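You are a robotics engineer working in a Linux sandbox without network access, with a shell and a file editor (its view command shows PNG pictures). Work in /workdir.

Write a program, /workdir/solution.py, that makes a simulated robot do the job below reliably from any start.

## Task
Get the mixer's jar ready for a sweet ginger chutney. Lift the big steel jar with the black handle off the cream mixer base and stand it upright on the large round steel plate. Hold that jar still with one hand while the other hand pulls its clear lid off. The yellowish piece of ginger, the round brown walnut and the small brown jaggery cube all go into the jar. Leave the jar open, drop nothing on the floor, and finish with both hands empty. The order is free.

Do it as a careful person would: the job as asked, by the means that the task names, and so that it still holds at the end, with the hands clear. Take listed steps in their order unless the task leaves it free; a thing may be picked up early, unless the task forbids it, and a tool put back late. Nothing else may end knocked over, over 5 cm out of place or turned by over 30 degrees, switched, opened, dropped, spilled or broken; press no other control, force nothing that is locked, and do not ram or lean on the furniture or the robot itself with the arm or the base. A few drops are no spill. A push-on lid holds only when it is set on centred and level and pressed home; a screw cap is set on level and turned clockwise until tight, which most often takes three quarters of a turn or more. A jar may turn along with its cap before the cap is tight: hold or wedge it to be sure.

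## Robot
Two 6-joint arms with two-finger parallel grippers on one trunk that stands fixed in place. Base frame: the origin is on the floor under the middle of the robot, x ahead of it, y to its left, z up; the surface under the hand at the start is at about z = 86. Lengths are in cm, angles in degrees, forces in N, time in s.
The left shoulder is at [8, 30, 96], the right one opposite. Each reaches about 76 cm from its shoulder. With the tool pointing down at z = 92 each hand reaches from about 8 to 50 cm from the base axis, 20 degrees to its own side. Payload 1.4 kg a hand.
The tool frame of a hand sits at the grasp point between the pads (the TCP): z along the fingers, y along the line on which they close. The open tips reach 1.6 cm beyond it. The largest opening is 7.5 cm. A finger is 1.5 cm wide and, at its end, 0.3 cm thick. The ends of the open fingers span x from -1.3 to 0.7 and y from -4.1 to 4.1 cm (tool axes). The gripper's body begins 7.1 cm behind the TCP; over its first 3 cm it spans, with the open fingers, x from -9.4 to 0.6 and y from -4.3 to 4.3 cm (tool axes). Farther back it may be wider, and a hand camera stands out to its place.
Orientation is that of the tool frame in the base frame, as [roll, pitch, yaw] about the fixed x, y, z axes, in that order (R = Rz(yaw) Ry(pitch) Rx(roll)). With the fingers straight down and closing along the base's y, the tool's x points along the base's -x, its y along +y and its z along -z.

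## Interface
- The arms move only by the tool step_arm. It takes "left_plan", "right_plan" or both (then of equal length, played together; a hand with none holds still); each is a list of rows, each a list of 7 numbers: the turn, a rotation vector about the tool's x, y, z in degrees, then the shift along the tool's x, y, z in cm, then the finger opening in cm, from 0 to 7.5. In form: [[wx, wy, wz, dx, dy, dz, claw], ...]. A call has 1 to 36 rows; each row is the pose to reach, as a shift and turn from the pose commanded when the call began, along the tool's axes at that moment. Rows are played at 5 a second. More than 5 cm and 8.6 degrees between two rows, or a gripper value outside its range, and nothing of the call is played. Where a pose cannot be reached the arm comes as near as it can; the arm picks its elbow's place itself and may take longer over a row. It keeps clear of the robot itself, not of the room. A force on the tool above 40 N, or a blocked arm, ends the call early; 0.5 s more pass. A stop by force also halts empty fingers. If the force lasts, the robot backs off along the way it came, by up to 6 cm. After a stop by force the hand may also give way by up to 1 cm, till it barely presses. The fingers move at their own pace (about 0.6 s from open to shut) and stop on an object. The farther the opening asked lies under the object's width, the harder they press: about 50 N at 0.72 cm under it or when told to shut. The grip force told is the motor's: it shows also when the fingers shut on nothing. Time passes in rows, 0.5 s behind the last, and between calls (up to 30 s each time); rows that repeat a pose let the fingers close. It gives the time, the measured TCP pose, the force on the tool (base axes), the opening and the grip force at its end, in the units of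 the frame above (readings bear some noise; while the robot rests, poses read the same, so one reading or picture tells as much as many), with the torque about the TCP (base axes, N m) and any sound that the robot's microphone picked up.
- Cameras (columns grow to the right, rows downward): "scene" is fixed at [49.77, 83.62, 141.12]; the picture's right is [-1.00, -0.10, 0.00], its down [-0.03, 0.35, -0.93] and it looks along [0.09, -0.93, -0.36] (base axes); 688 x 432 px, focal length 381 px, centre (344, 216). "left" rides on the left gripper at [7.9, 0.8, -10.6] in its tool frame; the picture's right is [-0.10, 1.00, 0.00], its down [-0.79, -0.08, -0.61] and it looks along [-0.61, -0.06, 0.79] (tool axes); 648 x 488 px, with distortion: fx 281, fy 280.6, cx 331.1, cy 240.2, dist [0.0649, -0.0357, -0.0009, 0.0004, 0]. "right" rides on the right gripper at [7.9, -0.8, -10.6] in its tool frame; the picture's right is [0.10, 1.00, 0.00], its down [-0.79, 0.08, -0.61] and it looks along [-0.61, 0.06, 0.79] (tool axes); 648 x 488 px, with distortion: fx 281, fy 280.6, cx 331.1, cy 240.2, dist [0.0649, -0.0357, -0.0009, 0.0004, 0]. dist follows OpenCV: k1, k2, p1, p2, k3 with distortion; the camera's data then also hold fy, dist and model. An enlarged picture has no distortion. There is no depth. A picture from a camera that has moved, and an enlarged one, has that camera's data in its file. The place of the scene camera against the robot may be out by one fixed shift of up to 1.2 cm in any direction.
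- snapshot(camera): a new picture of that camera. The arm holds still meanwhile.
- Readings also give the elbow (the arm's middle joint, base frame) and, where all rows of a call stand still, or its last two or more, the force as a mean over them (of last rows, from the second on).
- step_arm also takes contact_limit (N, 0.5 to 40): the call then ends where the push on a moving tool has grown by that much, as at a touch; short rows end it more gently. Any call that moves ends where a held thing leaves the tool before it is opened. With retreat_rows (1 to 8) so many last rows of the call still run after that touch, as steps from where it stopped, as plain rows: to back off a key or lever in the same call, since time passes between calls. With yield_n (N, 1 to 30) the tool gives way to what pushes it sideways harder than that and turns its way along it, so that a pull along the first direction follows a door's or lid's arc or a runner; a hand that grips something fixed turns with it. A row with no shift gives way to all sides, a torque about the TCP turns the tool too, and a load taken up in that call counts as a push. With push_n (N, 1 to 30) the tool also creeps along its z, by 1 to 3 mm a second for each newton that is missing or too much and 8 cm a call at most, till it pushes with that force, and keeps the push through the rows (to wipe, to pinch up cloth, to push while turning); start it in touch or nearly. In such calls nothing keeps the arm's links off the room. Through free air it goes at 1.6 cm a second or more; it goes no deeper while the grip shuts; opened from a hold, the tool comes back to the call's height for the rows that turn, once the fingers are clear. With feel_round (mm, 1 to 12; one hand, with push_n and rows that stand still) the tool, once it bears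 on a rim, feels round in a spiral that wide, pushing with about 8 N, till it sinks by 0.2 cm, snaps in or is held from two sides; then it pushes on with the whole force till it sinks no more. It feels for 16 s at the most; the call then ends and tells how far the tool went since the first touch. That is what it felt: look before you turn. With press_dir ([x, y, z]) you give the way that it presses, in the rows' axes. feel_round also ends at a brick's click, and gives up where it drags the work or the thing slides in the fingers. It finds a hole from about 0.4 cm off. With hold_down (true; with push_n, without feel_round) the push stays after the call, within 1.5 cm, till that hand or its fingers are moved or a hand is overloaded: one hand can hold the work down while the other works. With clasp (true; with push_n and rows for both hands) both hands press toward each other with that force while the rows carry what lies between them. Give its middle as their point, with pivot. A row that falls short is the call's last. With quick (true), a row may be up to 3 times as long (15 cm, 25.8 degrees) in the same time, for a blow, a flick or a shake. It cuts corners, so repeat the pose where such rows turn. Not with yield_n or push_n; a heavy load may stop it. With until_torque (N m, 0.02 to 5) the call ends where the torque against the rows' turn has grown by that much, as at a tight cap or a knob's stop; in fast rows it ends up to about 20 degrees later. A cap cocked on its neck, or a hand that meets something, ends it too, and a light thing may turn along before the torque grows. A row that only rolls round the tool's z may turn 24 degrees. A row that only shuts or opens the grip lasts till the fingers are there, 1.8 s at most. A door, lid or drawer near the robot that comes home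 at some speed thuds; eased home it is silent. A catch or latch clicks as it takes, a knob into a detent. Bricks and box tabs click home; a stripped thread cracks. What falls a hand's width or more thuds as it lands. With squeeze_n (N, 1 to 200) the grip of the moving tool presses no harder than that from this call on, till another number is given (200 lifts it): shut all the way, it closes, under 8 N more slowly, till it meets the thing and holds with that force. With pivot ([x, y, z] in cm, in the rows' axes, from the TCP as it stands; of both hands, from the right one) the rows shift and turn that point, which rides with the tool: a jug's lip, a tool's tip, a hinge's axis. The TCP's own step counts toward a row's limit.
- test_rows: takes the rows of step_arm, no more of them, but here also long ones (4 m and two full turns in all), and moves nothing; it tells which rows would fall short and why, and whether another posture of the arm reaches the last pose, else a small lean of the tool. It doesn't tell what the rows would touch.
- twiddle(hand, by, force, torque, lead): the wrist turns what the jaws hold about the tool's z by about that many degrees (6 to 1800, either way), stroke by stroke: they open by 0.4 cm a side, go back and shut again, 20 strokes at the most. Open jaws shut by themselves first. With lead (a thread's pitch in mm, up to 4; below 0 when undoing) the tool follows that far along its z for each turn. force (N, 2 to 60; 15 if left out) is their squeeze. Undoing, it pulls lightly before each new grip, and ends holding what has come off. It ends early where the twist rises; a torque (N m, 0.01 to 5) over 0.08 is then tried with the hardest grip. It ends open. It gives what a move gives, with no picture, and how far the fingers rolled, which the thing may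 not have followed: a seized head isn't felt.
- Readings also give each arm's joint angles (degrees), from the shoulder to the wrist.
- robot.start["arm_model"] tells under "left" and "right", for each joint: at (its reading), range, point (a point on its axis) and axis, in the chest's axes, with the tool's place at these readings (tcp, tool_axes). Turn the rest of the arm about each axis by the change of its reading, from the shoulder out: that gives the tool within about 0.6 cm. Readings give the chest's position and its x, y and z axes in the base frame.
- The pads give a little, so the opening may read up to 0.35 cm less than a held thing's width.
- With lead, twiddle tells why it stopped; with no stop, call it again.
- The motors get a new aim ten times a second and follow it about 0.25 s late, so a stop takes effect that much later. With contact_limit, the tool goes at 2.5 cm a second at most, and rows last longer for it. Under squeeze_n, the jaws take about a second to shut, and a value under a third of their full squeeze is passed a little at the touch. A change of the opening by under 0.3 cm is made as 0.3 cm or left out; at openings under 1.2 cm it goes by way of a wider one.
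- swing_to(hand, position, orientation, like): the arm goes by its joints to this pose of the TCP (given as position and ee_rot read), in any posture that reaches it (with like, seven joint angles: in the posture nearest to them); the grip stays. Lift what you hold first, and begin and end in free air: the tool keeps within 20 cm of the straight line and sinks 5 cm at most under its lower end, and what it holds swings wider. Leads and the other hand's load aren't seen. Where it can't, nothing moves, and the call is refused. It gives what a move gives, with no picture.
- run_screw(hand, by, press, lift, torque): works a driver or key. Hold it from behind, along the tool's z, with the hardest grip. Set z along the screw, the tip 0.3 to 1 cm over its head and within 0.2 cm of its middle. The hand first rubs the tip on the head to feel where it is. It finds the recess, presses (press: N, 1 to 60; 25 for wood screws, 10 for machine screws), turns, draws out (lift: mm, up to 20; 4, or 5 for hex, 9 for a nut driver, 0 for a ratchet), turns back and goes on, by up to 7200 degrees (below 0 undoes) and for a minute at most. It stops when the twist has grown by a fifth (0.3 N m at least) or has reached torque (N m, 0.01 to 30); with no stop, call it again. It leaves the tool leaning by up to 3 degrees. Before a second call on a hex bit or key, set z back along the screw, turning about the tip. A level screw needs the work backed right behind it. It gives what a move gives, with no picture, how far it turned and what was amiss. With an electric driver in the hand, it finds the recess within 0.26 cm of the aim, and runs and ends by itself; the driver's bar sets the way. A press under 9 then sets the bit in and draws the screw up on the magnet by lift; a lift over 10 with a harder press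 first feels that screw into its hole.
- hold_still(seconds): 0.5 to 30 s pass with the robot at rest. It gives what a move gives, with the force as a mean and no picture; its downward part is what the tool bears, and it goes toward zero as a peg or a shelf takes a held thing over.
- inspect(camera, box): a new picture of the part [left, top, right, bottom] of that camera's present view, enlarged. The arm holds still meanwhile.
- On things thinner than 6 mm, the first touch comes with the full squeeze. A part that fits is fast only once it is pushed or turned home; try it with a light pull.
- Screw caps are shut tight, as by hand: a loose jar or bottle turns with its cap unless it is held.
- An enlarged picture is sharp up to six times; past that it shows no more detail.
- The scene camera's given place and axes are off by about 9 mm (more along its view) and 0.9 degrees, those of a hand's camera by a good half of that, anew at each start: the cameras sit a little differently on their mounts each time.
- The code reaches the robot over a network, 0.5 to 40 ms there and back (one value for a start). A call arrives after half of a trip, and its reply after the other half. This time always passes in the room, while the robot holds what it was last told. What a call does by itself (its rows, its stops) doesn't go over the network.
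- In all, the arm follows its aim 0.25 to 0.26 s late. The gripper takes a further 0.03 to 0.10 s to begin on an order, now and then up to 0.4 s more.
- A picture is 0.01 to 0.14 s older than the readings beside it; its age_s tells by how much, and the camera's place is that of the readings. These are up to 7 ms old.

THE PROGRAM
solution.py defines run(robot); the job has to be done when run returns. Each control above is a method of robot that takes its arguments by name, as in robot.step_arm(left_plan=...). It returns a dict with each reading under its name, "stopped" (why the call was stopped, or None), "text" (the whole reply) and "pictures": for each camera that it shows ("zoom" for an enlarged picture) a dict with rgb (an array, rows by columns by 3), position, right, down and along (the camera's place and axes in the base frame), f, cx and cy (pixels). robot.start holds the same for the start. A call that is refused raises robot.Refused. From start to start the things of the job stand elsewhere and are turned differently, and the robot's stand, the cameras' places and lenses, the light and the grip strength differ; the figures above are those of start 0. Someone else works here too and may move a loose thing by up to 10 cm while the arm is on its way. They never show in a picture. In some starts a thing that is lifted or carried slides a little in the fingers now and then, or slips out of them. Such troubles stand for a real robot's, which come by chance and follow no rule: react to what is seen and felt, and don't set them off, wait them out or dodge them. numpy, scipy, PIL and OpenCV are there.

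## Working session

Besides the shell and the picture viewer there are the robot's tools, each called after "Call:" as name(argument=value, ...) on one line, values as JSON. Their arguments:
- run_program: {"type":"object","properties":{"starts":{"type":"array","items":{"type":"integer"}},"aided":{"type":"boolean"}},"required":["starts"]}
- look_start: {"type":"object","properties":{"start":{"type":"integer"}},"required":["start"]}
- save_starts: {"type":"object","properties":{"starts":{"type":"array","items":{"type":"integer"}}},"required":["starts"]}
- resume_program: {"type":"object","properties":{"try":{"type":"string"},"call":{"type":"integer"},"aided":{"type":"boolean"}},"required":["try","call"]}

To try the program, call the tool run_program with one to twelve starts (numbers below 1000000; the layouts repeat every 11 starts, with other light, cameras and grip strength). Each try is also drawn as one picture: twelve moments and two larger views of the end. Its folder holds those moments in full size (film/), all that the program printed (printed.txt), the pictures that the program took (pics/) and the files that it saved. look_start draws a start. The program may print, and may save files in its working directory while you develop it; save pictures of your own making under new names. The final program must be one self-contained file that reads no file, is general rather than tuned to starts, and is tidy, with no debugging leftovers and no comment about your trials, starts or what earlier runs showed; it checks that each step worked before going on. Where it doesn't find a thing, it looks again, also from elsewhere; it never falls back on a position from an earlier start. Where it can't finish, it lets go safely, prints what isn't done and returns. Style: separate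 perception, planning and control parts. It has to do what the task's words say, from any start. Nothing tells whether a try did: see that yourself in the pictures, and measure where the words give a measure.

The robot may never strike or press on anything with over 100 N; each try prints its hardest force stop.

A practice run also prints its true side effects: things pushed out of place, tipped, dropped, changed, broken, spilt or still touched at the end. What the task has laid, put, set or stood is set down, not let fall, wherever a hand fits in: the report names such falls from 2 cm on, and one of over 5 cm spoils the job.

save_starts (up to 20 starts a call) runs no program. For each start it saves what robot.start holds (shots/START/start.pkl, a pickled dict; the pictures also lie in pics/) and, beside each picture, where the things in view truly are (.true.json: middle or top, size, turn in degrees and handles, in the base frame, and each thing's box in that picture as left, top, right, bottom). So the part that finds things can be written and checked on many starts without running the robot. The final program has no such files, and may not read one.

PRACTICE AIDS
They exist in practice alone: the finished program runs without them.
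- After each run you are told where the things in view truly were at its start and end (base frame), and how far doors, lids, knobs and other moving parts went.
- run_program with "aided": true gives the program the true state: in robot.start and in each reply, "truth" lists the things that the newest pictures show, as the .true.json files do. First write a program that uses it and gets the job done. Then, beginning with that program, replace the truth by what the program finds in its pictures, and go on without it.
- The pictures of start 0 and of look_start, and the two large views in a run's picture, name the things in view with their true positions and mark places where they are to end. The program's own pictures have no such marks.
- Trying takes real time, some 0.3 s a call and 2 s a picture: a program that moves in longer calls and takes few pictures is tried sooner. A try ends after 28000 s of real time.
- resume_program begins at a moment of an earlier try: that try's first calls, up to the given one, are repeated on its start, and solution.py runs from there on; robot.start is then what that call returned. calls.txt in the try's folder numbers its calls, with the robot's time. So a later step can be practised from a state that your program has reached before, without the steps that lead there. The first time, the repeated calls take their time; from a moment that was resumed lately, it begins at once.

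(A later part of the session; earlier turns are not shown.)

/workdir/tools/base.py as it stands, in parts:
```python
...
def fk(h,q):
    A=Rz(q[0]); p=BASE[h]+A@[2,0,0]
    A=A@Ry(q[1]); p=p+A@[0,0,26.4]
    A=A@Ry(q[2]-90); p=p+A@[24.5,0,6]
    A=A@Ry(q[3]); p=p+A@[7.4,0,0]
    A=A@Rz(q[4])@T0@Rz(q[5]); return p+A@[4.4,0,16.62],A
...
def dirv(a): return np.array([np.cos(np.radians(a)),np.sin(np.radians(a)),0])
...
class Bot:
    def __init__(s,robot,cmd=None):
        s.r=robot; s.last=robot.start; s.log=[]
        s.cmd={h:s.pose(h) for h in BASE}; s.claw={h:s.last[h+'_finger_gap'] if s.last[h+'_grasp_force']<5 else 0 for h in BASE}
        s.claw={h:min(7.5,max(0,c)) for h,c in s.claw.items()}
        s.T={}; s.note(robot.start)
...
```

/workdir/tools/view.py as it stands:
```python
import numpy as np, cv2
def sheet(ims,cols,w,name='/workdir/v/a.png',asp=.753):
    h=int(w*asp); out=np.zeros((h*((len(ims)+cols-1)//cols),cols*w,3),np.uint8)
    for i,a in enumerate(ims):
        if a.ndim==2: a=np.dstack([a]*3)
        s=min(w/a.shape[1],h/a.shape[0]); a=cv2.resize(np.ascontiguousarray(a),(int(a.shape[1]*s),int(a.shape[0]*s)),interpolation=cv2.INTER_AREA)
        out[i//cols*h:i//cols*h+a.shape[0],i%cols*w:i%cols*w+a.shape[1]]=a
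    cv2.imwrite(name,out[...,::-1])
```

View /workdir/v/a.png

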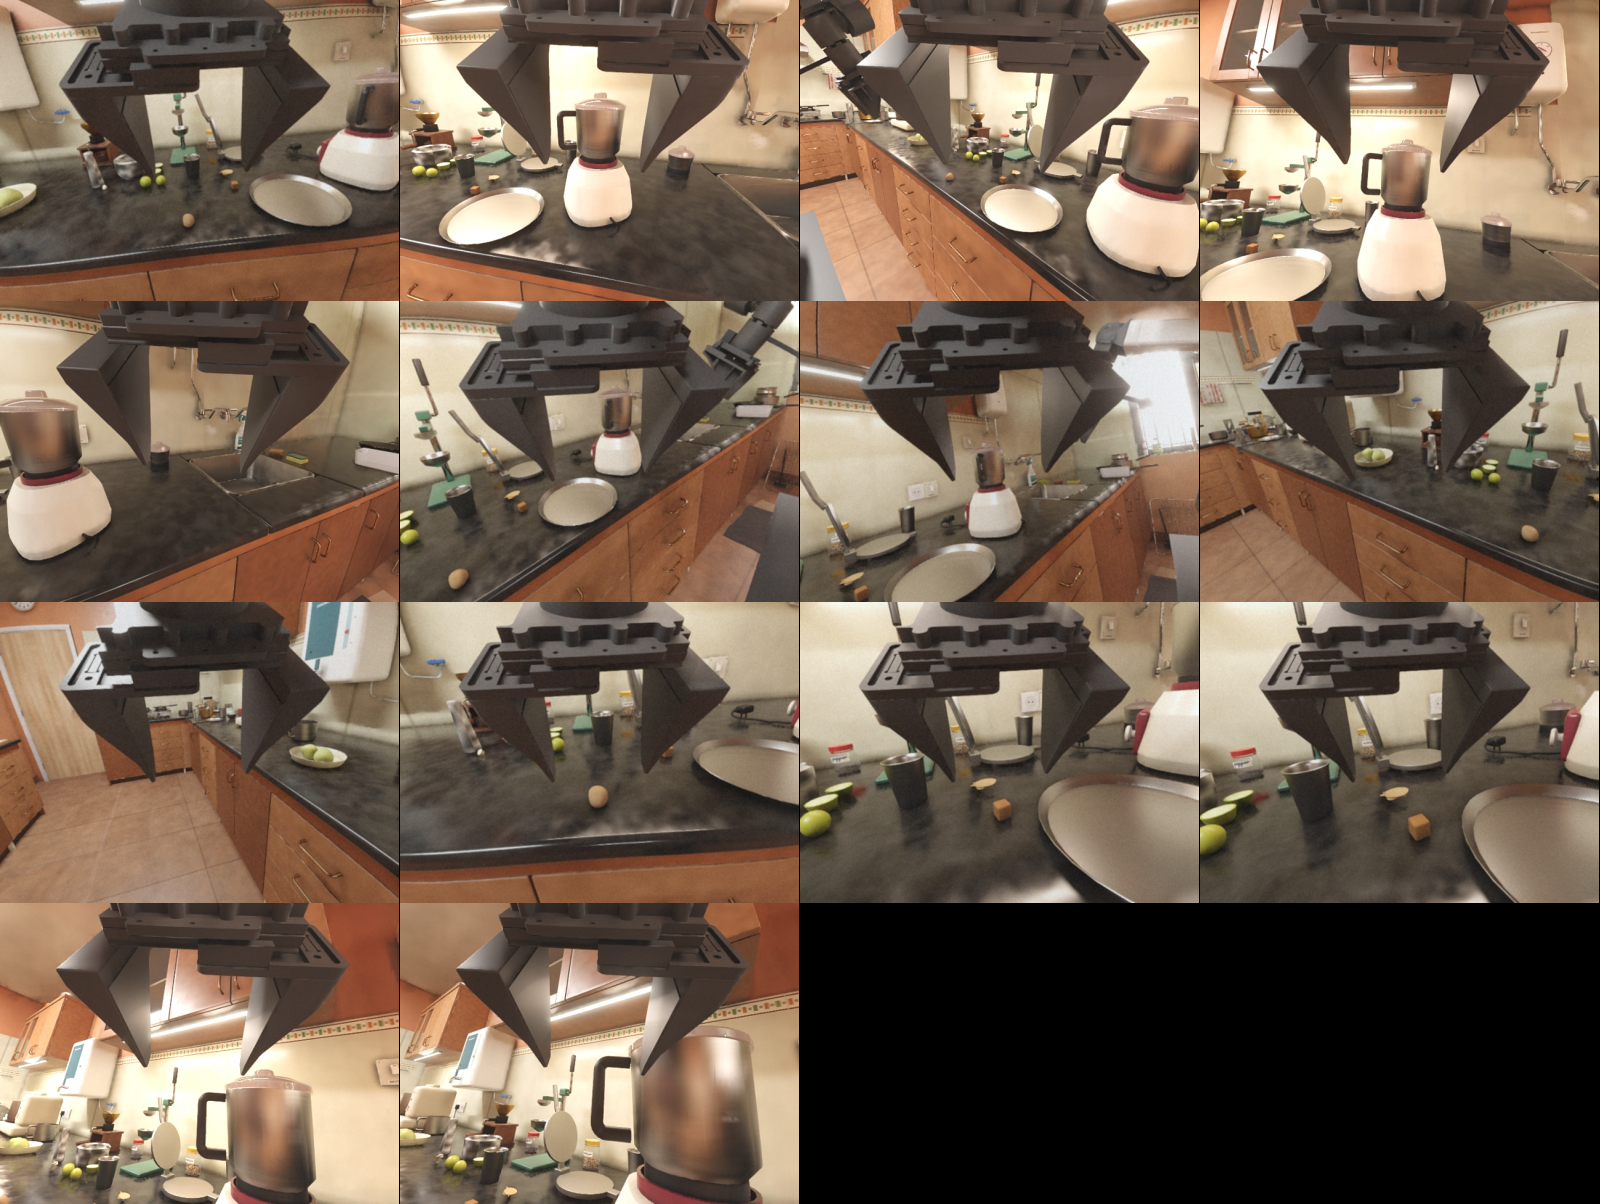

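```bash
cd /workdir; cat > tools/cam.py <<'E'
import numpy as np, cv2, pickle
def proj(p,X):
    d=np.asarray(X,float)-p['position']; z=d@p['along']; x=d@p['right']/z; y=d@p['down']/z
    if 'dist' in p:
        k1,k2,p1,p2,k3=p['dist']; r=x*x+y*y; f=1+k1*r+k2*r*r+k3*r**3
        x,y=x*f+2*p1*x*y+p2*(r+2*x*x),y*f+p1*(r+2*y*y)+2*p2*x*y
    return np.stack([p['cx']+p['f']*x,p['cy']+p.get('fy',p['f'])*y],-1)
def rect(p,o,ax,rx=(-13,13),rz=(-4,21),s=26):
    u=np.arange(rx[0],rx[1],1/s); v=np.arange(rz[1],rz[0],-1/s)
    X=o+u[None,:,None]*ax+v[:,None,None]*np.array([0,0,1.]); m=proj(p,X).astype(np.float32)
    im=cv2.remap(p['rgb'],m[...,0],m[...,1],cv2.INTER_CUBIC)
    for a in range(rx[0],rx[1]):
        for b in range(rz[0],rz[1]):
            cv2.circle(im,(int((a-rx[0])*s),int((rz[1]-b)*s)),2 if a%5==0 and b%5==0 else 1,(255,0,0) if a%5==0 or b%5==0 else (0,255,0),-1)
    return im
E
python3 -c "
import sys,pickle; sys.path.insert(0,'tools'); from view import *; from cam import *; from base import *
L=pickle.load(open('runs/013_start21/log.pkl','rb')); a=rect(L[2]['pic'],np.array([72.5,-17.6,101]),dirv(171))
L=pickle.load(open('runs/009_start0/log.pkl','rb')); p=L[2]['pic']; c=np.array([58.4,.8,86.4]); d=c-p['position']; b=rect(p,c,dirv(np.degrees(np.arctan2(d[1],d[0]))-90))
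sheet([a,b],2,676,asp=.96)
for s in [22,1,2,4,5]:
    L=pickle.load(open(f'data/s{s}.pkl','rb'))
    for e in L[:2]:
        p=e['pic'];h=e['cam']; R=Rot.from_euler('xyz',e['read'][h+'_ee_rot'],degrees=True).as_matrix()
        print(s,h,p['f'],p['fy'],p['cx'],p['cy'],list(p['dist'][:2]),R.T@(p['position']-e['read'][h+'_position']),np.round(R.T@p['along']*100))
"
```

```text
22 left 281.0 280.6 331.1 240.2 [np.float64(0.0649), np.float64(-0.0357)] [  8.    0.8 -10.6] [-61.  -6.  79.]
22 right 281.0 280.6 331.1 240.2 [np.float64(0.0649), np.float64(-0.0357)] [  8.   -0.8 -10.7] [-61.   6.  79.]
1 left 281.0 280.6 331.1 240.2 [np.float64(0.0649), np.float64(-0.0357)] [  8.    0.8 -10.6] [-61.  -6.  79.]
1 right 281.0 280.6 331.1 240.2 [np.float64(0.0649), np.float64(-0.0357)] [  8.   -0.8 -10.6] [-61.   6.  79.]
2 left 281.0 280.6 331.1 240.2 [np.float64(0.0649), np.float64(-0.0357)] [  8.    0.8 -10.6] [-61.  -6.  79.]
2 right 281.0 280.6 331.1 240.2 [np.float64(0.0649), np.float64(-0.0357)] [  8.   -0.8 -10.7] [-61.   6.  79.]
4 left 281.0 280.6 331.1 240.2 [np.float64(0.0649), np.float64(-0.0357)] [  8.    0.8 -10.6] [-61.  -6.  79.]
4 right 281.0 280.6 331.1 240.2 [np.float64(0.0649), np.float64(-0.0357)] [  8.   -0.8 -10.6] [-61.   6.  79.]
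5 left 281.0 280.6 331.1 240.2 [np.float64(0.0649), np.float64(-0.0357)] [  7.8   0.8 -10.4] [-61.  -6.  79.]
5 right 281.0 280.6 331.1 240.2 [np.float64(0.0649), np.float64(-0.0357)] [  8.   -0.8 -10.7] [-61.   6.  79.]
```

View /workdir/v/a.png

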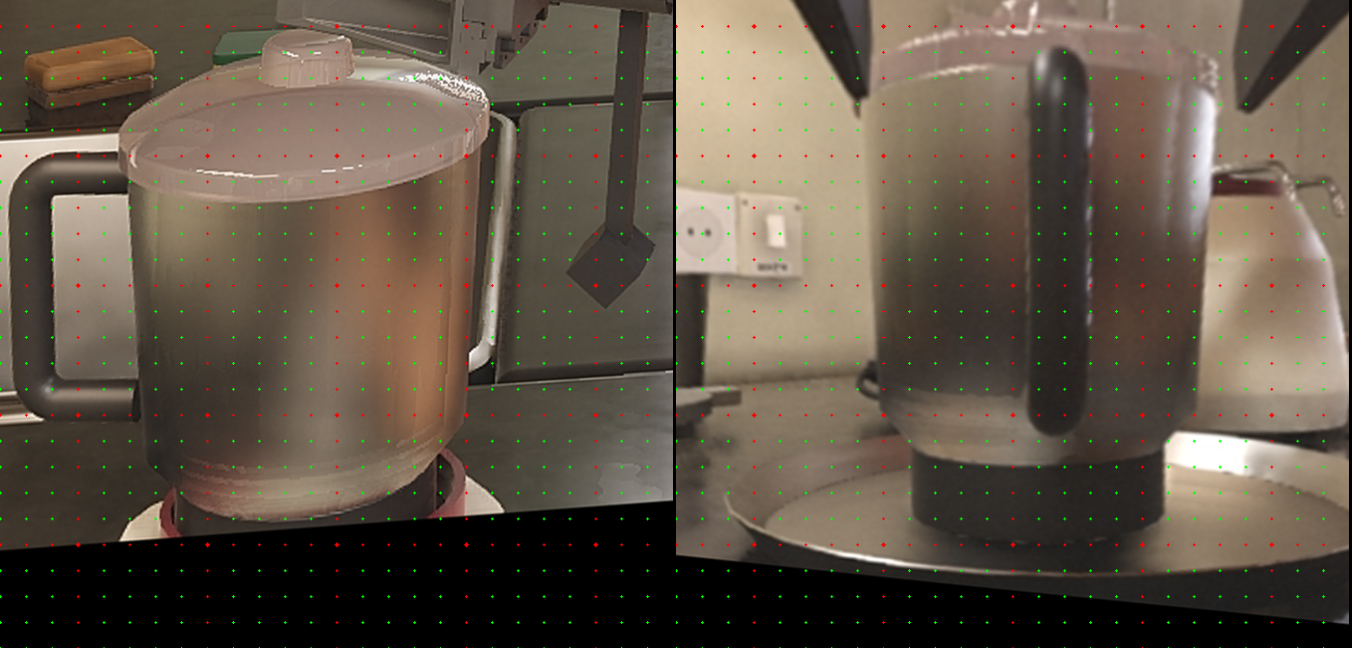

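```bash
cd /workdir
cat > tools/per.py <<'E'
import numpy as np, cv2
from scipy.spatial.transform import Rotation
from scipy.optimize import least_squares
UP=np.array([0,0,1.])
def heading_vector(a):
    a=np.radians(a); return np.stack([np.cos(a),np.sin(a),np.zeros_like(a)],-1)
def bearing(v): return float(np.degrees(np.arctan2(v[1],v[0])))
def unit(v): return v/np.linalg.norm(v,axis=-1,keepdims=True)
class View:
    def __init__(s,pic,tool=None,gap=7.5):
        s.f=np.array([pic['f'],pic.get('fy',pic['f'])]); s.centre=np.array([pic['cx'],pic['cy']])
        s.position=np.array(pic['position'],float); s.axes=Rotation.from_matrix(np.array([pic['right'],pic['down'],pic['along']]).T).as_matrix()
        rgb=np.ascontiguousarray(pic['rgb']); clear=np.full(rgb.shape[:2],255,np.uint8)
        if 'dist' in pic:
            K=np.array([[s.f[0],0,s.centre[0]],[0,s.f[1],s.centre[1]],[0,0,1]])
            rgb,clear=(cv2.undistort(a,K,np.array(pic['dist'],float)) for a in (rgb,clear))
        s.rgb=rgb
        if tool is not None:
            p,R=tool; g=gap/2
            parts=[[(.7,k*g,1.6),(.7,k*(g+.3),1.6),(.6,k*(g+2.8),-5),(.6,k*(g+2.8),-7.5),(-9.4,k*g,-5.5),(-9.4,k*g,-8),(-1.3,k*g,1.6)] for k in(1,-1)]
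            parts.append([(x,y,z) for x in(.6,-9.4) for y in(-4.6,4.6) for z in(-5.4,-12)])
            for q in parts: cv2.fillConvexPoly(clear,cv2.convexHull(s.project(p+np.array(q)@R.T).astype(np.int32)),0)
        s.clear=cv2.erode(clear,np.ones((3,3)),borderValue=0)>250
        s._e={}
    def project(s,X):
        c=(X-s.position)@s.axes
        return s.centre+s.f*c[...,:2]/np.maximum(c[...,2:],1e-2)
    def ray(s,px):
        a=(np.asarray(px,float)-s.centre)/s.f
        return unit(np.concatenate([a,np.ones_like(a[...,:1])],-1)@s.axes.T)
    def on_plane(s,px,z):
        d=s.ray(px); return s.position+d*((z-s.position[2])/np.minimum(d[...,2:],-1e-3))
    def sample(s,im,px):
        i=np.clip(np.rint(px[...,1]),0,im.shape[0]-1).astype(int); j=np.clip(np.rint(px[...,0]),0,im.shape[1]-1).astype(int); return im[i,j]
    def gradient(s):
        if 'g' not in s._e:
            im=cv2.GaussianBlur(np.log(s.rgb.astype(np.float32)+25),(0,0),1.0)
            s._e['g']=[cv2.Sobel(im,cv2.CV_32F,a,1-a,ksize=3)/8 for a in(1,0)]
        return s._e['g']
    def edges(s,spread):
        if 'raw' not in s._e:
            gx,gy=s.gradient()
            xx,yy,xy=(gx*gx).mean(2),(gy*gy).mean(2),(gx*gy).mean(2)
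            ang=.5*np.arctan2(2*xy,xx-yy); mag=np.sqrt(xx+yy)
            v,u=np.mgrid[:mag.shape[0],:mag.shape[1]].astype(np.float32); c,n=np.cos(ang),np.sin(ang)
            ridge=(mag>=cv2.remap(mag,u+c,v+n,cv2.INTER_LINEAR))&(mag>=cv2.remap(mag,u-c,v-n,cv2.INTER_LINEAR))
            st=ridge*s.clear*mag**2/(mag**2+.022**2)
            s._e['raw']=[(st*np.cos(ang-a)**24).astype(np.float32) for a in np.arange(16)*np.pi/16]
        if spread not in s._e:
            s._e[spread]=np.stack([np.minimum(1,cv2.GaussianBlur(e,(0,0),spread)*spread*2.5) for e in s._e['raw']],-1)
        return s._e[spread]
def ring(r,h,a0=0,a1=360,n=40):
    a=a0+(a1-a0)*(np.arange(n)+.5)/n; return r*heading_vector(a)+h*UP,heading_vector(a+90)
def seg(a,b,n):
    t=(np.arange(n)[:,None]+.5)/n; return a+t*(b-a),np.tile(unit(b-a),(n,1))
def join(parts): return tuple(np.concatenate(x) for x in zip(*parts))
def plate_outline(eye,R=12.2,r=10.9): return join([ring(R,1.6,n=72),ring(r,.35,bearing(eye)+70,bearing(eye)+290,n=24)])
def flank(eye,r0,h0,r1,h1,n):
    b=bearing(eye); a=np.degrees(np.arccos(min(.99,r1/np.hypot(*eye[:2]))))
    return [seg(r0*heading_vector(b+k*a)+h0*UP,r1*heading_vector(b+k*a)+h1*UP,n) for k in(1,-1)]
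def behind(eye,P,r=6.5,top=16):
    d=P-eye; t=np.clip(-(d[:,:2]@eye[:2])/(d[:,:2]**2).sum(1),0,1); q=eye+t[:,None]*d
    return (np.hypot(q[:,0],q[:,1])<r)&(q[:,2]<top)
def handle_outline(eye,yaw):
    o=heading_vector(yaw)
    P,T=join([seg(10.85*o+6.2*UP,10.85*o+12.6*UP,10),seg(7*o+13.75*UP,9.7*o+13.75*UP,4),seg(6.6*o+5.05*UP,9.7*o+5.05*UP,4)])
    n=.83*unit(np.cross(T,P-eye)); P,T=join([(P+n,T),(P-n,T)]); k=~behind(eye,P)
    return P[k],T[k]
def jar_outline(eye,yaw=None,lid=True,seated=True):
    b=bearing(eye); parts=flank(eye,6.0,4.6,6.55,14.6,16)
    if lid:
        parts+=[ring(6.9,15,b-70,b+70,14),ring(6.9,16,b-70,b+70,8)]
        if eye[2]>15: parts+=flank(eye,1.7,17.8,1.6,18.8,2)+[ring(1.5,19,b+140,b+220,3)]
    else: parts+=[ring(6.5,15,n=40) if eye[2]>15.5 else ring(6.5,15,b-70,b+70,16)]
    if seated: parts+=[ring(5.6,0,b-65,b+65,12),ring(5.4,1.4,b-65,b+65,12)]
    else: parts+=[ring(4.85,0,b-70,b+70,14)]
    if yaw is not None: parts.append(handle_outline(eye,yaw))
    return join(parts)
def normals(v,P,T):
    d=unit(v.project(P+.1*T)-v.project(P)+1e-9); return np.stack([-d[:,1],d[:,0]],-1)
def scores(v,outline,at,places,spread):
    P,T=outline; n=normals(v,P+at,T); k=np.rint(np.arctan2(n[:,1],n[:,0])*16/np.pi).astype(int)%16
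    E=v.edges(spread); px=v.project(places[:,None]+P)
    i=np.clip(np.rint(px[...,1]),0,E.shape[0]-1).astype(int); j=np.clip(np.rint(px[...,0]),0,E.shape[1]-1).astype(int)
    return np.where(v.clear[i,j],E[i,j,k],.2).mean(1)
def search(v,model,guess,across,depth):
    d=np.linalg.norm(guess-v.position); a=(guess-v.position)/d; r=unit(np.cross(a,UP)); B=np.array([r,np.cross(r,a),a])
    size=np.linalg.norm(model(v.position-guess)[0].std(0)); px=d/v.f[0]
    def grid(sa,sd,ra,rd):
        g=[np.arange(-np.ceil(q/s),np.ceil(q/s)+1)*s for s,q in((sa,ra),(sa,ra),(sd,rd))]
        return np.stack(np.meshgrid(*g),-1).reshape(-1,3)@B
    sa=max(2.5*px,across/14); sd=sa*d/size*.7
    G=guess+grid(sa,sd,across,depth); sc=scores(v,model(v.position-guess),guess,G,2.5); res=[]
    for _ in range(4):
        c=G[sc.argmax()]; sc[np.linalg.norm((G-c)@B.T/[sa,sa,sd],axis=1)<2.5]=0
        for f,sp in((.5,1.2),(.15,1.2)):
            g=c+grid(sa*f,sd*f,4*sa*f,4*sd*f); q=scores(v,model(v.position-c),c,g,sp); c=g[q.argmax()]
        res.append((q.max(),c))
    return max(res,key=lambda r:r[0])
def draw(v,outline,at,im=None,col=(0,255,0)):
    im=v.rgb.copy() if im is None else im
    for p in v.project(outline[0]+at):
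        if abs(p).max()<2000: cv2.circle(im,(int(p[0]*8),int(p[1]*8)),7,col,-1,cv2.LINE_AA,3)
    return im
def load(e):
    h=e['cam']
    if h in('left','right'):
        r=e['read']; return View(e['pic'],(np.array(r[h+'_position']),Rotation.from_euler('xyz',r[h+'_ee_rot'],degrees=True).as_matrix()),r[h+'_finger_gap'])
    return View(e['pic'])
def truth(L):
    T={}
    for e in L:
        for t in e['truth'] or []: T.setdefault(t['name']+(str(t['size'][0]) if t['name']=='lime' else ''),t)
    return T
E
cat > tools/t1.py <<'E'
import sys,pickle,time; sys.path.insert(0,'tools'); from view import *; from per import *
np.set_printoptions(precision=1,suppress=True)
ims=[]
for s in [22,1,2,4,5,6,7,8,9,10]:
    L=pickle.load(open(f'data/s{s}.pkl','rb')); T=truth(L); j=T['big mixer jar']; c=np.array(j['centre'])-2.55*heading_vector(j['yaw'])-7.5*UP; pl=np.array(T['steel plate']['centre'])-.8*UP
    out=f'{s}'
    for i,w in ((7 if s==6 else 4,'j'),(13,'j'),(8 if s==6 else 6,'p'),(3,'p')):
        v=load(L[i])
        m,g=((lambda e:jar_outline(e,j['yaw'])),c) if w=='j' else (plate_outline,pl)
        sc,p=search(v,m,g,4,4); out+=f' | {w} {sc:.2f} {p-g}'
        if s in(22,2,5):
            im=draw(v,m(v.position-p),p); px=v.project(m(v.position-p)[0]+p); a=np.maximum(px.min(0)-15,0).astype(int); b=(px.max(0)+15).astype(int); ims.append(im[a[1]:b[1],a[0]:b[0]][::-1,::-1])
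    print(out)
sheet(ims,4,330,asp=1)
E
time python3 tools/t1.py
```

```text
22 | j 0.63 [ 0.7 -1.   0. ] | j 0.52 [ 0.4 -0.7 -0.1] | p 0.43 [-3.3  0.2  4.2] | p 0.70 [ 0.  -1.5  1. ]
1 | j 0.58 [0.6 0.6 2. ] | j 0.53 [0.3 1.  1.3] | p 0.50 [ 2.1 -0.2 -1.1] | p 0.50 [1.2 2.2 0.6]
2 | j 0.62 [ 1.4 -1.3  1.3] | j 0.55 [ 0.9 -0.2  0.8] | p 0.43 [ 1.6 -2.3 -3.4] | p 0.58 [ 0.3 -1.9  2.6]
4 | j 0.59 [2.4 0.5 0.7] | j 0.52 [1.8 0.4 1.4] | p 0.47 [-5.7  2.8  5.9] | p 0.61 [-0.9  1.8  2. ]
5 | j 0.51 [ 1.1 -0.6  1.9] | j 0.50 [0.3 0.5 0.8] | p 0.41 [-1.5  2.5 -3.8] | p 0.54 [ 1.6  1.1 -0.6]
6 | j 0.47 [ 0.8 -0.2  2.2] | j 0.47 [ 0.9 -0.3  0.3] | p 0.59 [1.5 1.3 1.8] | p 0.43 [-1.8 -7.9  5.4]
7 | j 0.61 [0.8 0.2 0.3] | j 0.50 [1.4 0.8 0.2] | p 0.43 [-7.1  0.8  2.3] | p 0.67 [-1.3  0.3  1. ]
8 | j 0.63 [ 1.1 -1.1  2.5] | j 0.53 [ 1.2 -0.5  1.8] | p 0.60 [-1.8  0.7  1.7] | p 0.52 [-0.5 -0.4  3.9]
9 | j 0.59 [ 0.4  1.9 -0.2] | j 0.48 [0.2 1.  0.2] | p 0.45 [-2.5 -1.   4.1] | p 0.73 [-2.8  0.8  1.1]
10 | j 0.63 [0.8 0.7 1.1] | j 0.34 [0.8 0.5 0.6] | p 0.45 [-3.4  6.  -3.2] | p 0.60 [-2.2  0.1  2.4]
real	0m21.339s
user	0m20.095s
sys	0m1.189s
```

View /workdir/v/a.png

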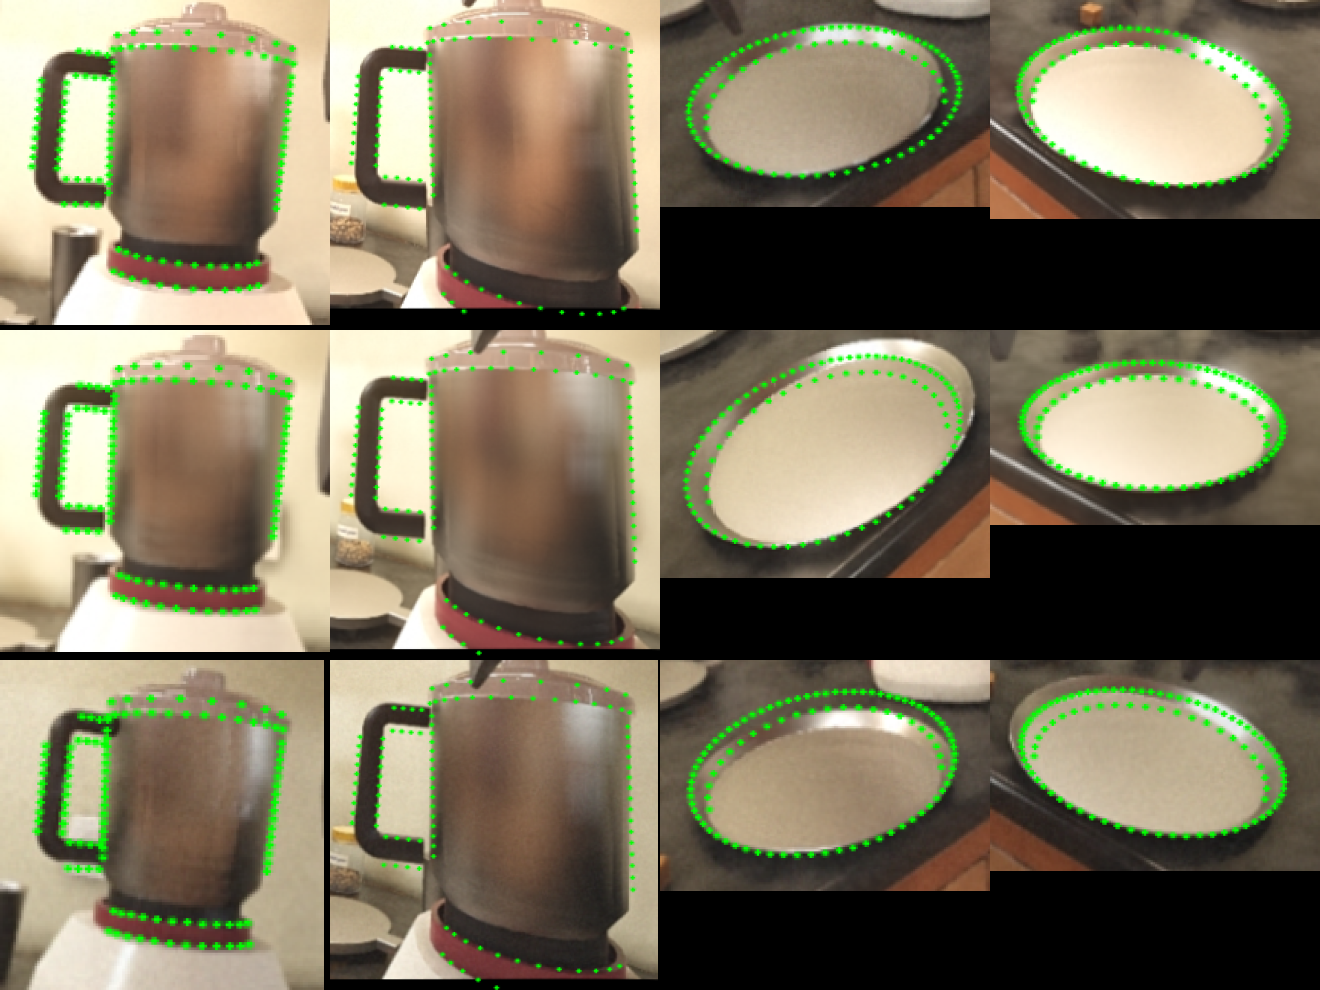

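```bash
cd /workdir
cat > tools/ba.py <<'E'
import sys,pickle,time; sys.path.insert(0,'tools'); from view import *; from per import *
from base import fk,ik,Rot
np.set_printoptions(precision=1,suppress=True,linewidth=200)
sift=cv2.SIFT_create(1500,contrastThreshold=.015); cl=cv2.createCLAHE(2,(4,4))
def feats(v):
    k,d=sift.detectAndCompute(cl.apply(cv2.cvtColor(v.rgb,cv2.COLOR_RGB2GRAY)),cv2.erode(v.clear.astype(np.uint8),np.ones((15,15))))
    return np.array([a.pt for a in k]),np.sqrt(d/d.sum(1,keepdims=True))
def match(a,b):
    m=[x for x,y in cv2.BFMatcher().knnMatch(a.F[1],b.F[1],k=2) if x.distance<.75*y.distance]
    if len(m)<12: return None
    A=(a.F[0][[x.queryIdx for x in m]]-a.centre)/a.f; B=(b.F[0][[x.trainIdx for x in m]]-b.centre)/b.f
    A,B=unit(np.c_[A,np.ones(len(A))]),unit(np.c_[B,np.ones(len(B))])
    r=epi(A@a.axes.T,B@b.axes.T,b.position-a.position); k=(abs(r)<.05)&(np.linalg.norm(A-B,axis=1)>.01)
    if k.sum()<10: return None
    A,B=A[k],B[k]
    E,k=cv2.findEssentialMat(A[:,:2]/A[:,2:],B[:,:2]/B[:,2:],np.eye(3),cv2.RANSAC,.999,1.2/281); k=k.ravel()>0
    return (A[k][::k.sum()//60+1],B[k][::k.sum()//60+1]) if k.sum()>=10 else None
def epi(a,b,t):
    t=unit(t); na,nb=np.cross(t,a),np.cross(t,b)
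    return (na*b).sum(1)/np.sqrt((na**2).sum(1)+(nb**2).sum(1)+1e-4)
def anchors(v,T):
    out=[]; im=cv2.GaussianBlur(v.rgb.astype(np.float32),(0,0),.7); R,G,B=im[...,0],im[...,1],im[...,2]
    for names,w in ((['walnut','jaggery cube','ginger'],np.minimum(R-1.3*B,4*(R-G))),([n for n in T if n in('lime3.5','lime4.0')],np.minimum(G-1.3*B,4*(G-.85*R)))):
        n,lab,st,ce=cv2.connectedComponentsWithStats((w>18).astype(np.uint8))
        for nm in names:
            if nm=='ginger': continue
            X=np.array(T[nm]['centre']); p=v.project(X); d=np.linalg.norm(X-v.position); a=(281*T[nm]['size'][0]/d)**2*.85/max(.01,(X-v.position)@v.axes[:,2]/d)**3
            ok=[i for i in range(1,n) if .6*a<st[i,4]<1.7*a and np.linalg.norm(ce[i]-p)<35 and v.clear[lab==i].all() and .7<st[i,2]/st[i,3]<1.45]
            if ok: out.append((X,unit(np.c_[(ce[ok]-v.centre)/v.f,np.ones(len(ok))])))
    return out
if __name__=='__main__':
    D={}
    for s in [22,1,2,4,5,6,7,8,9,10]:
        L=pickle.load(open(f'data/s{s}.pkl','rb')); T=truth(L); V=[]
        for e in L[:15]:
            if e['cam'] not in('left','right'): continue
            v=load(e); v.h=e['cam']; a=e['read'][v.h+'_joint angles']; sg=1 if v.h=='right' else -1
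            v.q=np.array([sg*a[0],a[1],a[3],a[4],-sg*(a[5]-90),sg*a[6]]); v.F=feats(v); V.append(v)
        M=[(i,j,*m) for i in range(len(V)) for j in range(i) if np.linalg.norm(V[i].position-V[j].position)>2 and (m:=match(V[i],V[j])) is not None]
        D[s]=dict(V=[dict(h=v.h,q=v.q,p=v.position,R=v.axes,A=anchors(v,T)) for v in V],M=M)
        print(s,len(M),sum(len(m[2]) for m in M),sum(len(m[2]) for m in M if V[m[0]].h!=V[m[1]].h),[len(v['A']) for v in D[s]['V']])
    pickle.dump(D,open('data/ba.pkl','wb'))
E
python3 tools/ba.py
cat > tools/ba2.py <<'E'
from ba import *
D=pickle.load(open('data/ba.pkl','rb'))
def poses(V,x,play):
    out=[]
    for i,v in enumerate(V):
        y=x[:12] if v['h']=='left' else x[12:24]
        if 'm' not in v: p,R=fk(v['h'],v['q']); v['m']=(R.T@(v['p']-p),R.T@v['R'])
        dq=y[:6]+(x[24+6*i:30+6*i] if play else 0); key=(dq.tobytes(),y[6:].tobytes())
        if v.get('key')!=key:
            p,R=fk(v['h'],v['q']+dq); v['key']=key; v['val']=(p+R@(v['m'][0]+y[6:9]),R@v['m'][1]@Rot.from_rotvec(y[9:],degrees=True).as_matrix())
        out.append(v['val'])
    return out
def rob(r,c): return np.sign(r)*np.sqrt(np.log1p((r/c)**2))*c
def parts(d,x,play):
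    P=poses(d['V'],x,play)
    e=np.concatenate([epi(A@P[i][1].T,B@P[j][1].T,P[j][0]-P[i][0]) for i,j,A,B in d['M']])*281
    a=[]
    for v,(p,R) in zip(d['V'],P):
        for X,r in v['A']:
            q=(r-unit((X-p)@R))*281; a.append(q[np.linalg.norm(q,axis=1).argmin()])
    return e,np.concatenate(a)
if __name__=='__main__':
  res={}
  for s,d in D.items():
    sig=np.tile([1,1.5,1.5,3,3,3,.3,.3,.3,.5,.5,.5],2); x=np.zeros(24)
    for play,c in((0,6),(0,1.5),(1,1)):
        if play: x=np.r_[x,np.zeros(6*len(d['V']))]; sig=np.r_[sig,np.tile([.3,.4,.4,1,1,1],len(d['V']))]
        def f(x):
            e,a=parts(d,x,play); return np.r_[rob(e,c)/.7,rob(a,c*2)/1.5,x/sig]
        x=least_squares(f,x,max_nfev=10).x; e,a=parts(d,x,play)
        if c<2: print(s,play,'epi %.2f anch %.2f'%(np.median(abs(e)),np.median(abs(a))),x[:12],x[12:24],x[24:].reshape(-1,6).std(0) if play else '')
    res[s]=x
  pickle.dump(res,open('data/ba_res.pkl','wb'))
E
time python3 tools/ba2.py
```

```text
22 21 526 11 [4, 0, 2, 0, 0, 2, 0, 1, 0, 1, 1, 1, 1, 2]
1 25 640 69 [1, 1, 2, 1, 0, 0, 0, 1, 0, 0, 0, 0, 1, 2]
2 24 608 42 [4, 0, 2, 0, 0, 0, 0, 4, 0, 4, 2, 1, 1, 1]
4 23 613 59 [2, 2, 2, 1, 0, 4, 1, 1, 0, 2, 2, 3, 0, 1]
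5 22 558 0 [4, 2, 2, 1, 0, 2, 0, 1, 0, 4, 3, 1, 2, 2]
6 25 560 89 [0, 0, 1, 1, 0, 0, 0, 1, 3, 2, 2, 2, 0, 0]
7 21 522 27 [4, 0, 1, 0, 0, 2, 0, 2, 0, 4, 4, 3, 1, 0]
8 28 688 62 [4, 2, 2, 0, 0, 2, 0, 1, 0, 2, 4, 3, 0, 0]
9 24 620 66 [4, 0, 2, 0, 0, 2, 0, 2, 0, 2, 3, 2, 0, 0]
10 22 540 36 [3, 1, 0, 0, 0, 0, 0, 4, 0, 2, 1, 3, 0]
22 0 epi 0.34 anch 0.74 [-0.   1.  -0.8  3.2  0.6  3.  -0.5  0.3 -1.  -0.3  0.  -0.1] [-0.8  1.  -2.1  1.8  2.  -0.1  0.3  0.6 -0.5 -0.1  0.4 -0.2] 
22 1 epi 0.21 anch 0.26 [ 0.1 -0.2  0.2  2.1  0.5  3.  -0.2  0.1 -0.1  0.1 -0.  -0. ] [-0.1  0.3 -0.1  0.2  1.7  0.4 -0.2  0.2  0.   0.2  0.1 -0.1] [0.1 0.2 0.1 0.4 0.3 0.4]
1 0 epi 0.36 anch 1.75 [ 0.8  0.9 -0.1 -0.3 -2.9 -3.5  0.1 -0.5 -0.3 -0.3 -0.1  0.3] [ 0.1  0.9  0.4  1.6 -1.2 -0.9 -0.3 -0.4 -0.4  0.1 -0.4 -0.1] 
1 1 epi 0.23 anch 1.11 [ 0.4 -0.5 -0.6  1.3 -2.9 -3.3 -0.1 -0.2 -0.1  0.  -0.   0. ] [-0.3 -0.  -0.5  3.  -1.3 -1.2 -0.2 -0.  -0.1  0.2  0.  -0. ] [0.1 0.1 0.1 0.3 0.2 0.4]
2 0 epi 0.38 anch 0.84 [-2.3  2.1 -1.3  2.2  4.2  1.2  0.2 -0.3 -1.  -0.8  0.   0.3] [-0.7  1.1 -0.8  1.4  2.8 -0.5  0.2 -0.  -0.8  1.1 -0.   0. ] 
2 1 epi 0.22 anch 0.49 [-1.8  0.4  0.2  1.   3.8  1.2  0.  -0.4 -0.1 -0.   0.   0.4] [-0.9 -0.4 -0.5  3.3  2.6 -0.8 -0.3 -0.1 -0.3  0.1  0.1  0.1] [0.1 0.1 0.2 0.3 0.4 0.3]
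4 0 epi 0.36 anch 0.78 [ 0.1  1.  -0.2  1.8  0.1  0.7 -0.6  0.  -0.2  0.1  0.   0.1] [ 0.4  0.6 -1.9  2.3 -1.3  2.8  0.7 -0.  -1.1  0.5  0.7  0.5] 
4 1 epi 0.23 anch 0.47 [ 0.3  0.6  0.3  0.9  0.   1.  -0.3 -0.   0.3  0.4 -0.   0. ] [-0.6 -0.9 -0.4  3.1  0.2  2.1  0.1  0.1 -0.4 -0.2 -0.   0. ] [0.1 0.1 0.1 0.3 0.4 0.3]
5 0 epi 0.62 anch 1.26 [ 0.   1.7 -2.2 -2.7 -0.  -0.9  2.1 -0.3 -0.8 -2.3 -0.   0. ] [ 0.4 -0.8  1.4  1.7 -1.  -2.6 -0.  -0.8 -1.  -0.  -0.5  0.2] 
5 1 epi 0.24 anch 0.77 [-0.2 -2.5  3.  -4.6  0.  -1.6  0.5 -0.2 -0.5 -0.8  0.   0.1] [-0.3 -0.   0.6  1.3 -0.5 -3.1  0.  -0.1 -0.   0.   0.1 -0. ] [0.1 0.4 0.2 0.5 0.4 0.3]
6 0 epi 0.42 anch 1.18 [-1.9  0.6  0.5  2.7  0.6 -0.4  0.2  0.2 -0.2 -0.3  0.6  0.3] [-1.1 -2.4  2.4  3.6  1.3  1.   0.3 -0.3 -0.4 -0.4 -0.1  0.2] 
6 1 epi 0.26 anch 0.29 [-0.8  0.4  0.1  2.8  0.7 -0.4 -0.2  0.   0.1 -0.  -0.3 -0.2] [-0.8 -0.7  0.3  3.   1.4  0.5  0.1 -0.2 -0.1 -0.  -0.   0.2] [0.1 0.2 0.2 0.5 0.6 0.3]
7 0 epi 0.33 anch 0.82 [-1.2  1.6 -1.4  1.   2.3  4.3  0.1  0.1 -0.9 -0.5  0.1  0.1] [ 0.   0.1  0.7  0.8 -0.9 -0.2 -0.2 -0.5 -1.  -0.2 -0.   0.3] 
7 1 epi 0.23 anch 0.36 [-0.8  0.3 -0.8  1.   2.   3.9 -0.1 -0.1 -0.   0.1 -0.   0.2] [-0.   1.2 -0.8  1.2 -0.1 -0.1 -0.2  0.2 -0.1  0.1  0.  -0.1] [0.1 0.1 0.1 0.3 0.2 0.2]
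8 0 epi 0.33 anch 0.87 [ 0.3  1.8 -1.4  1.  -1.1 -2.2 -0.3 -0.2 -0.3 -0.1  0.   0.1] [-1.2  0.8 -0.9  3.8  2.   0.  -0.2  0.2 -0.9 -0.1  0.1 -0.1] 
8 1 epi 0.26 anch 0.61 [-0.2  1.6  0.4 -1.3 -0.4 -2.4 -0.3 -0.  -0.3 -0.   0.  -0. ] [-1.1 -0.4 -0.3  3.   1.7 -0.   0.1 -0.  -0.2 -0.1  0.   0. ] [0.1 0.2 0.3 0.4 0.5 0.2]
9 0 epi 0.35 anch 1.11 [-0.3  1.7 -1.4  4.3  0.5  2.1  0.2 -0.1 -1.1 -1.   0.1  0.3] [ 0.2  2.  -0.8 -0.5 -1.9  2.3  0.4  0.1 -0.2  0.5  0.1  0.1] 
9 1 epi 0.24 anch 0.36 [ 0.2 -0.  -0.6  4.  -0.1  2.6 -0.2  0.1 -0.2  0.1 -0.1 -0. ] [ 0.5  0.3  1.2 -1.1 -1.9  2.3 -0.1  0.   0.1  0.1 -0.1  0. ] [0.1 0.2 0.1 0.3 0.4 0.2]
10 0 epi 0.48 anch 0.73 [ 0.7  0.9 -1.1 -2.6 -2.9  8.4  1.   0.3 -0.1 -1.1 -0.6 -0.3] [ 0.5  0.6 -0.8  2.1 -1.3 -1.  -0.6 -0.3 -0.6 -0.1 -0.1  0.2] 
10 1 epi 0.23 anch 0.42 [ 0.9 -0.9  1.1 -3.1 -3.3  8.8  0.2  0.1 -0.1 -0.3 -0.2  0.1] [-0.2  0.6 -0.3  1.6 -0.8 -0.7 -0.2 -0.1 -0.   0.1 -0.   0.1] [0.1 0.2 0.1 0.5 0.2 0.3]
real	0m27.534s
user	0m46.010s
sys	0m0.144s
```

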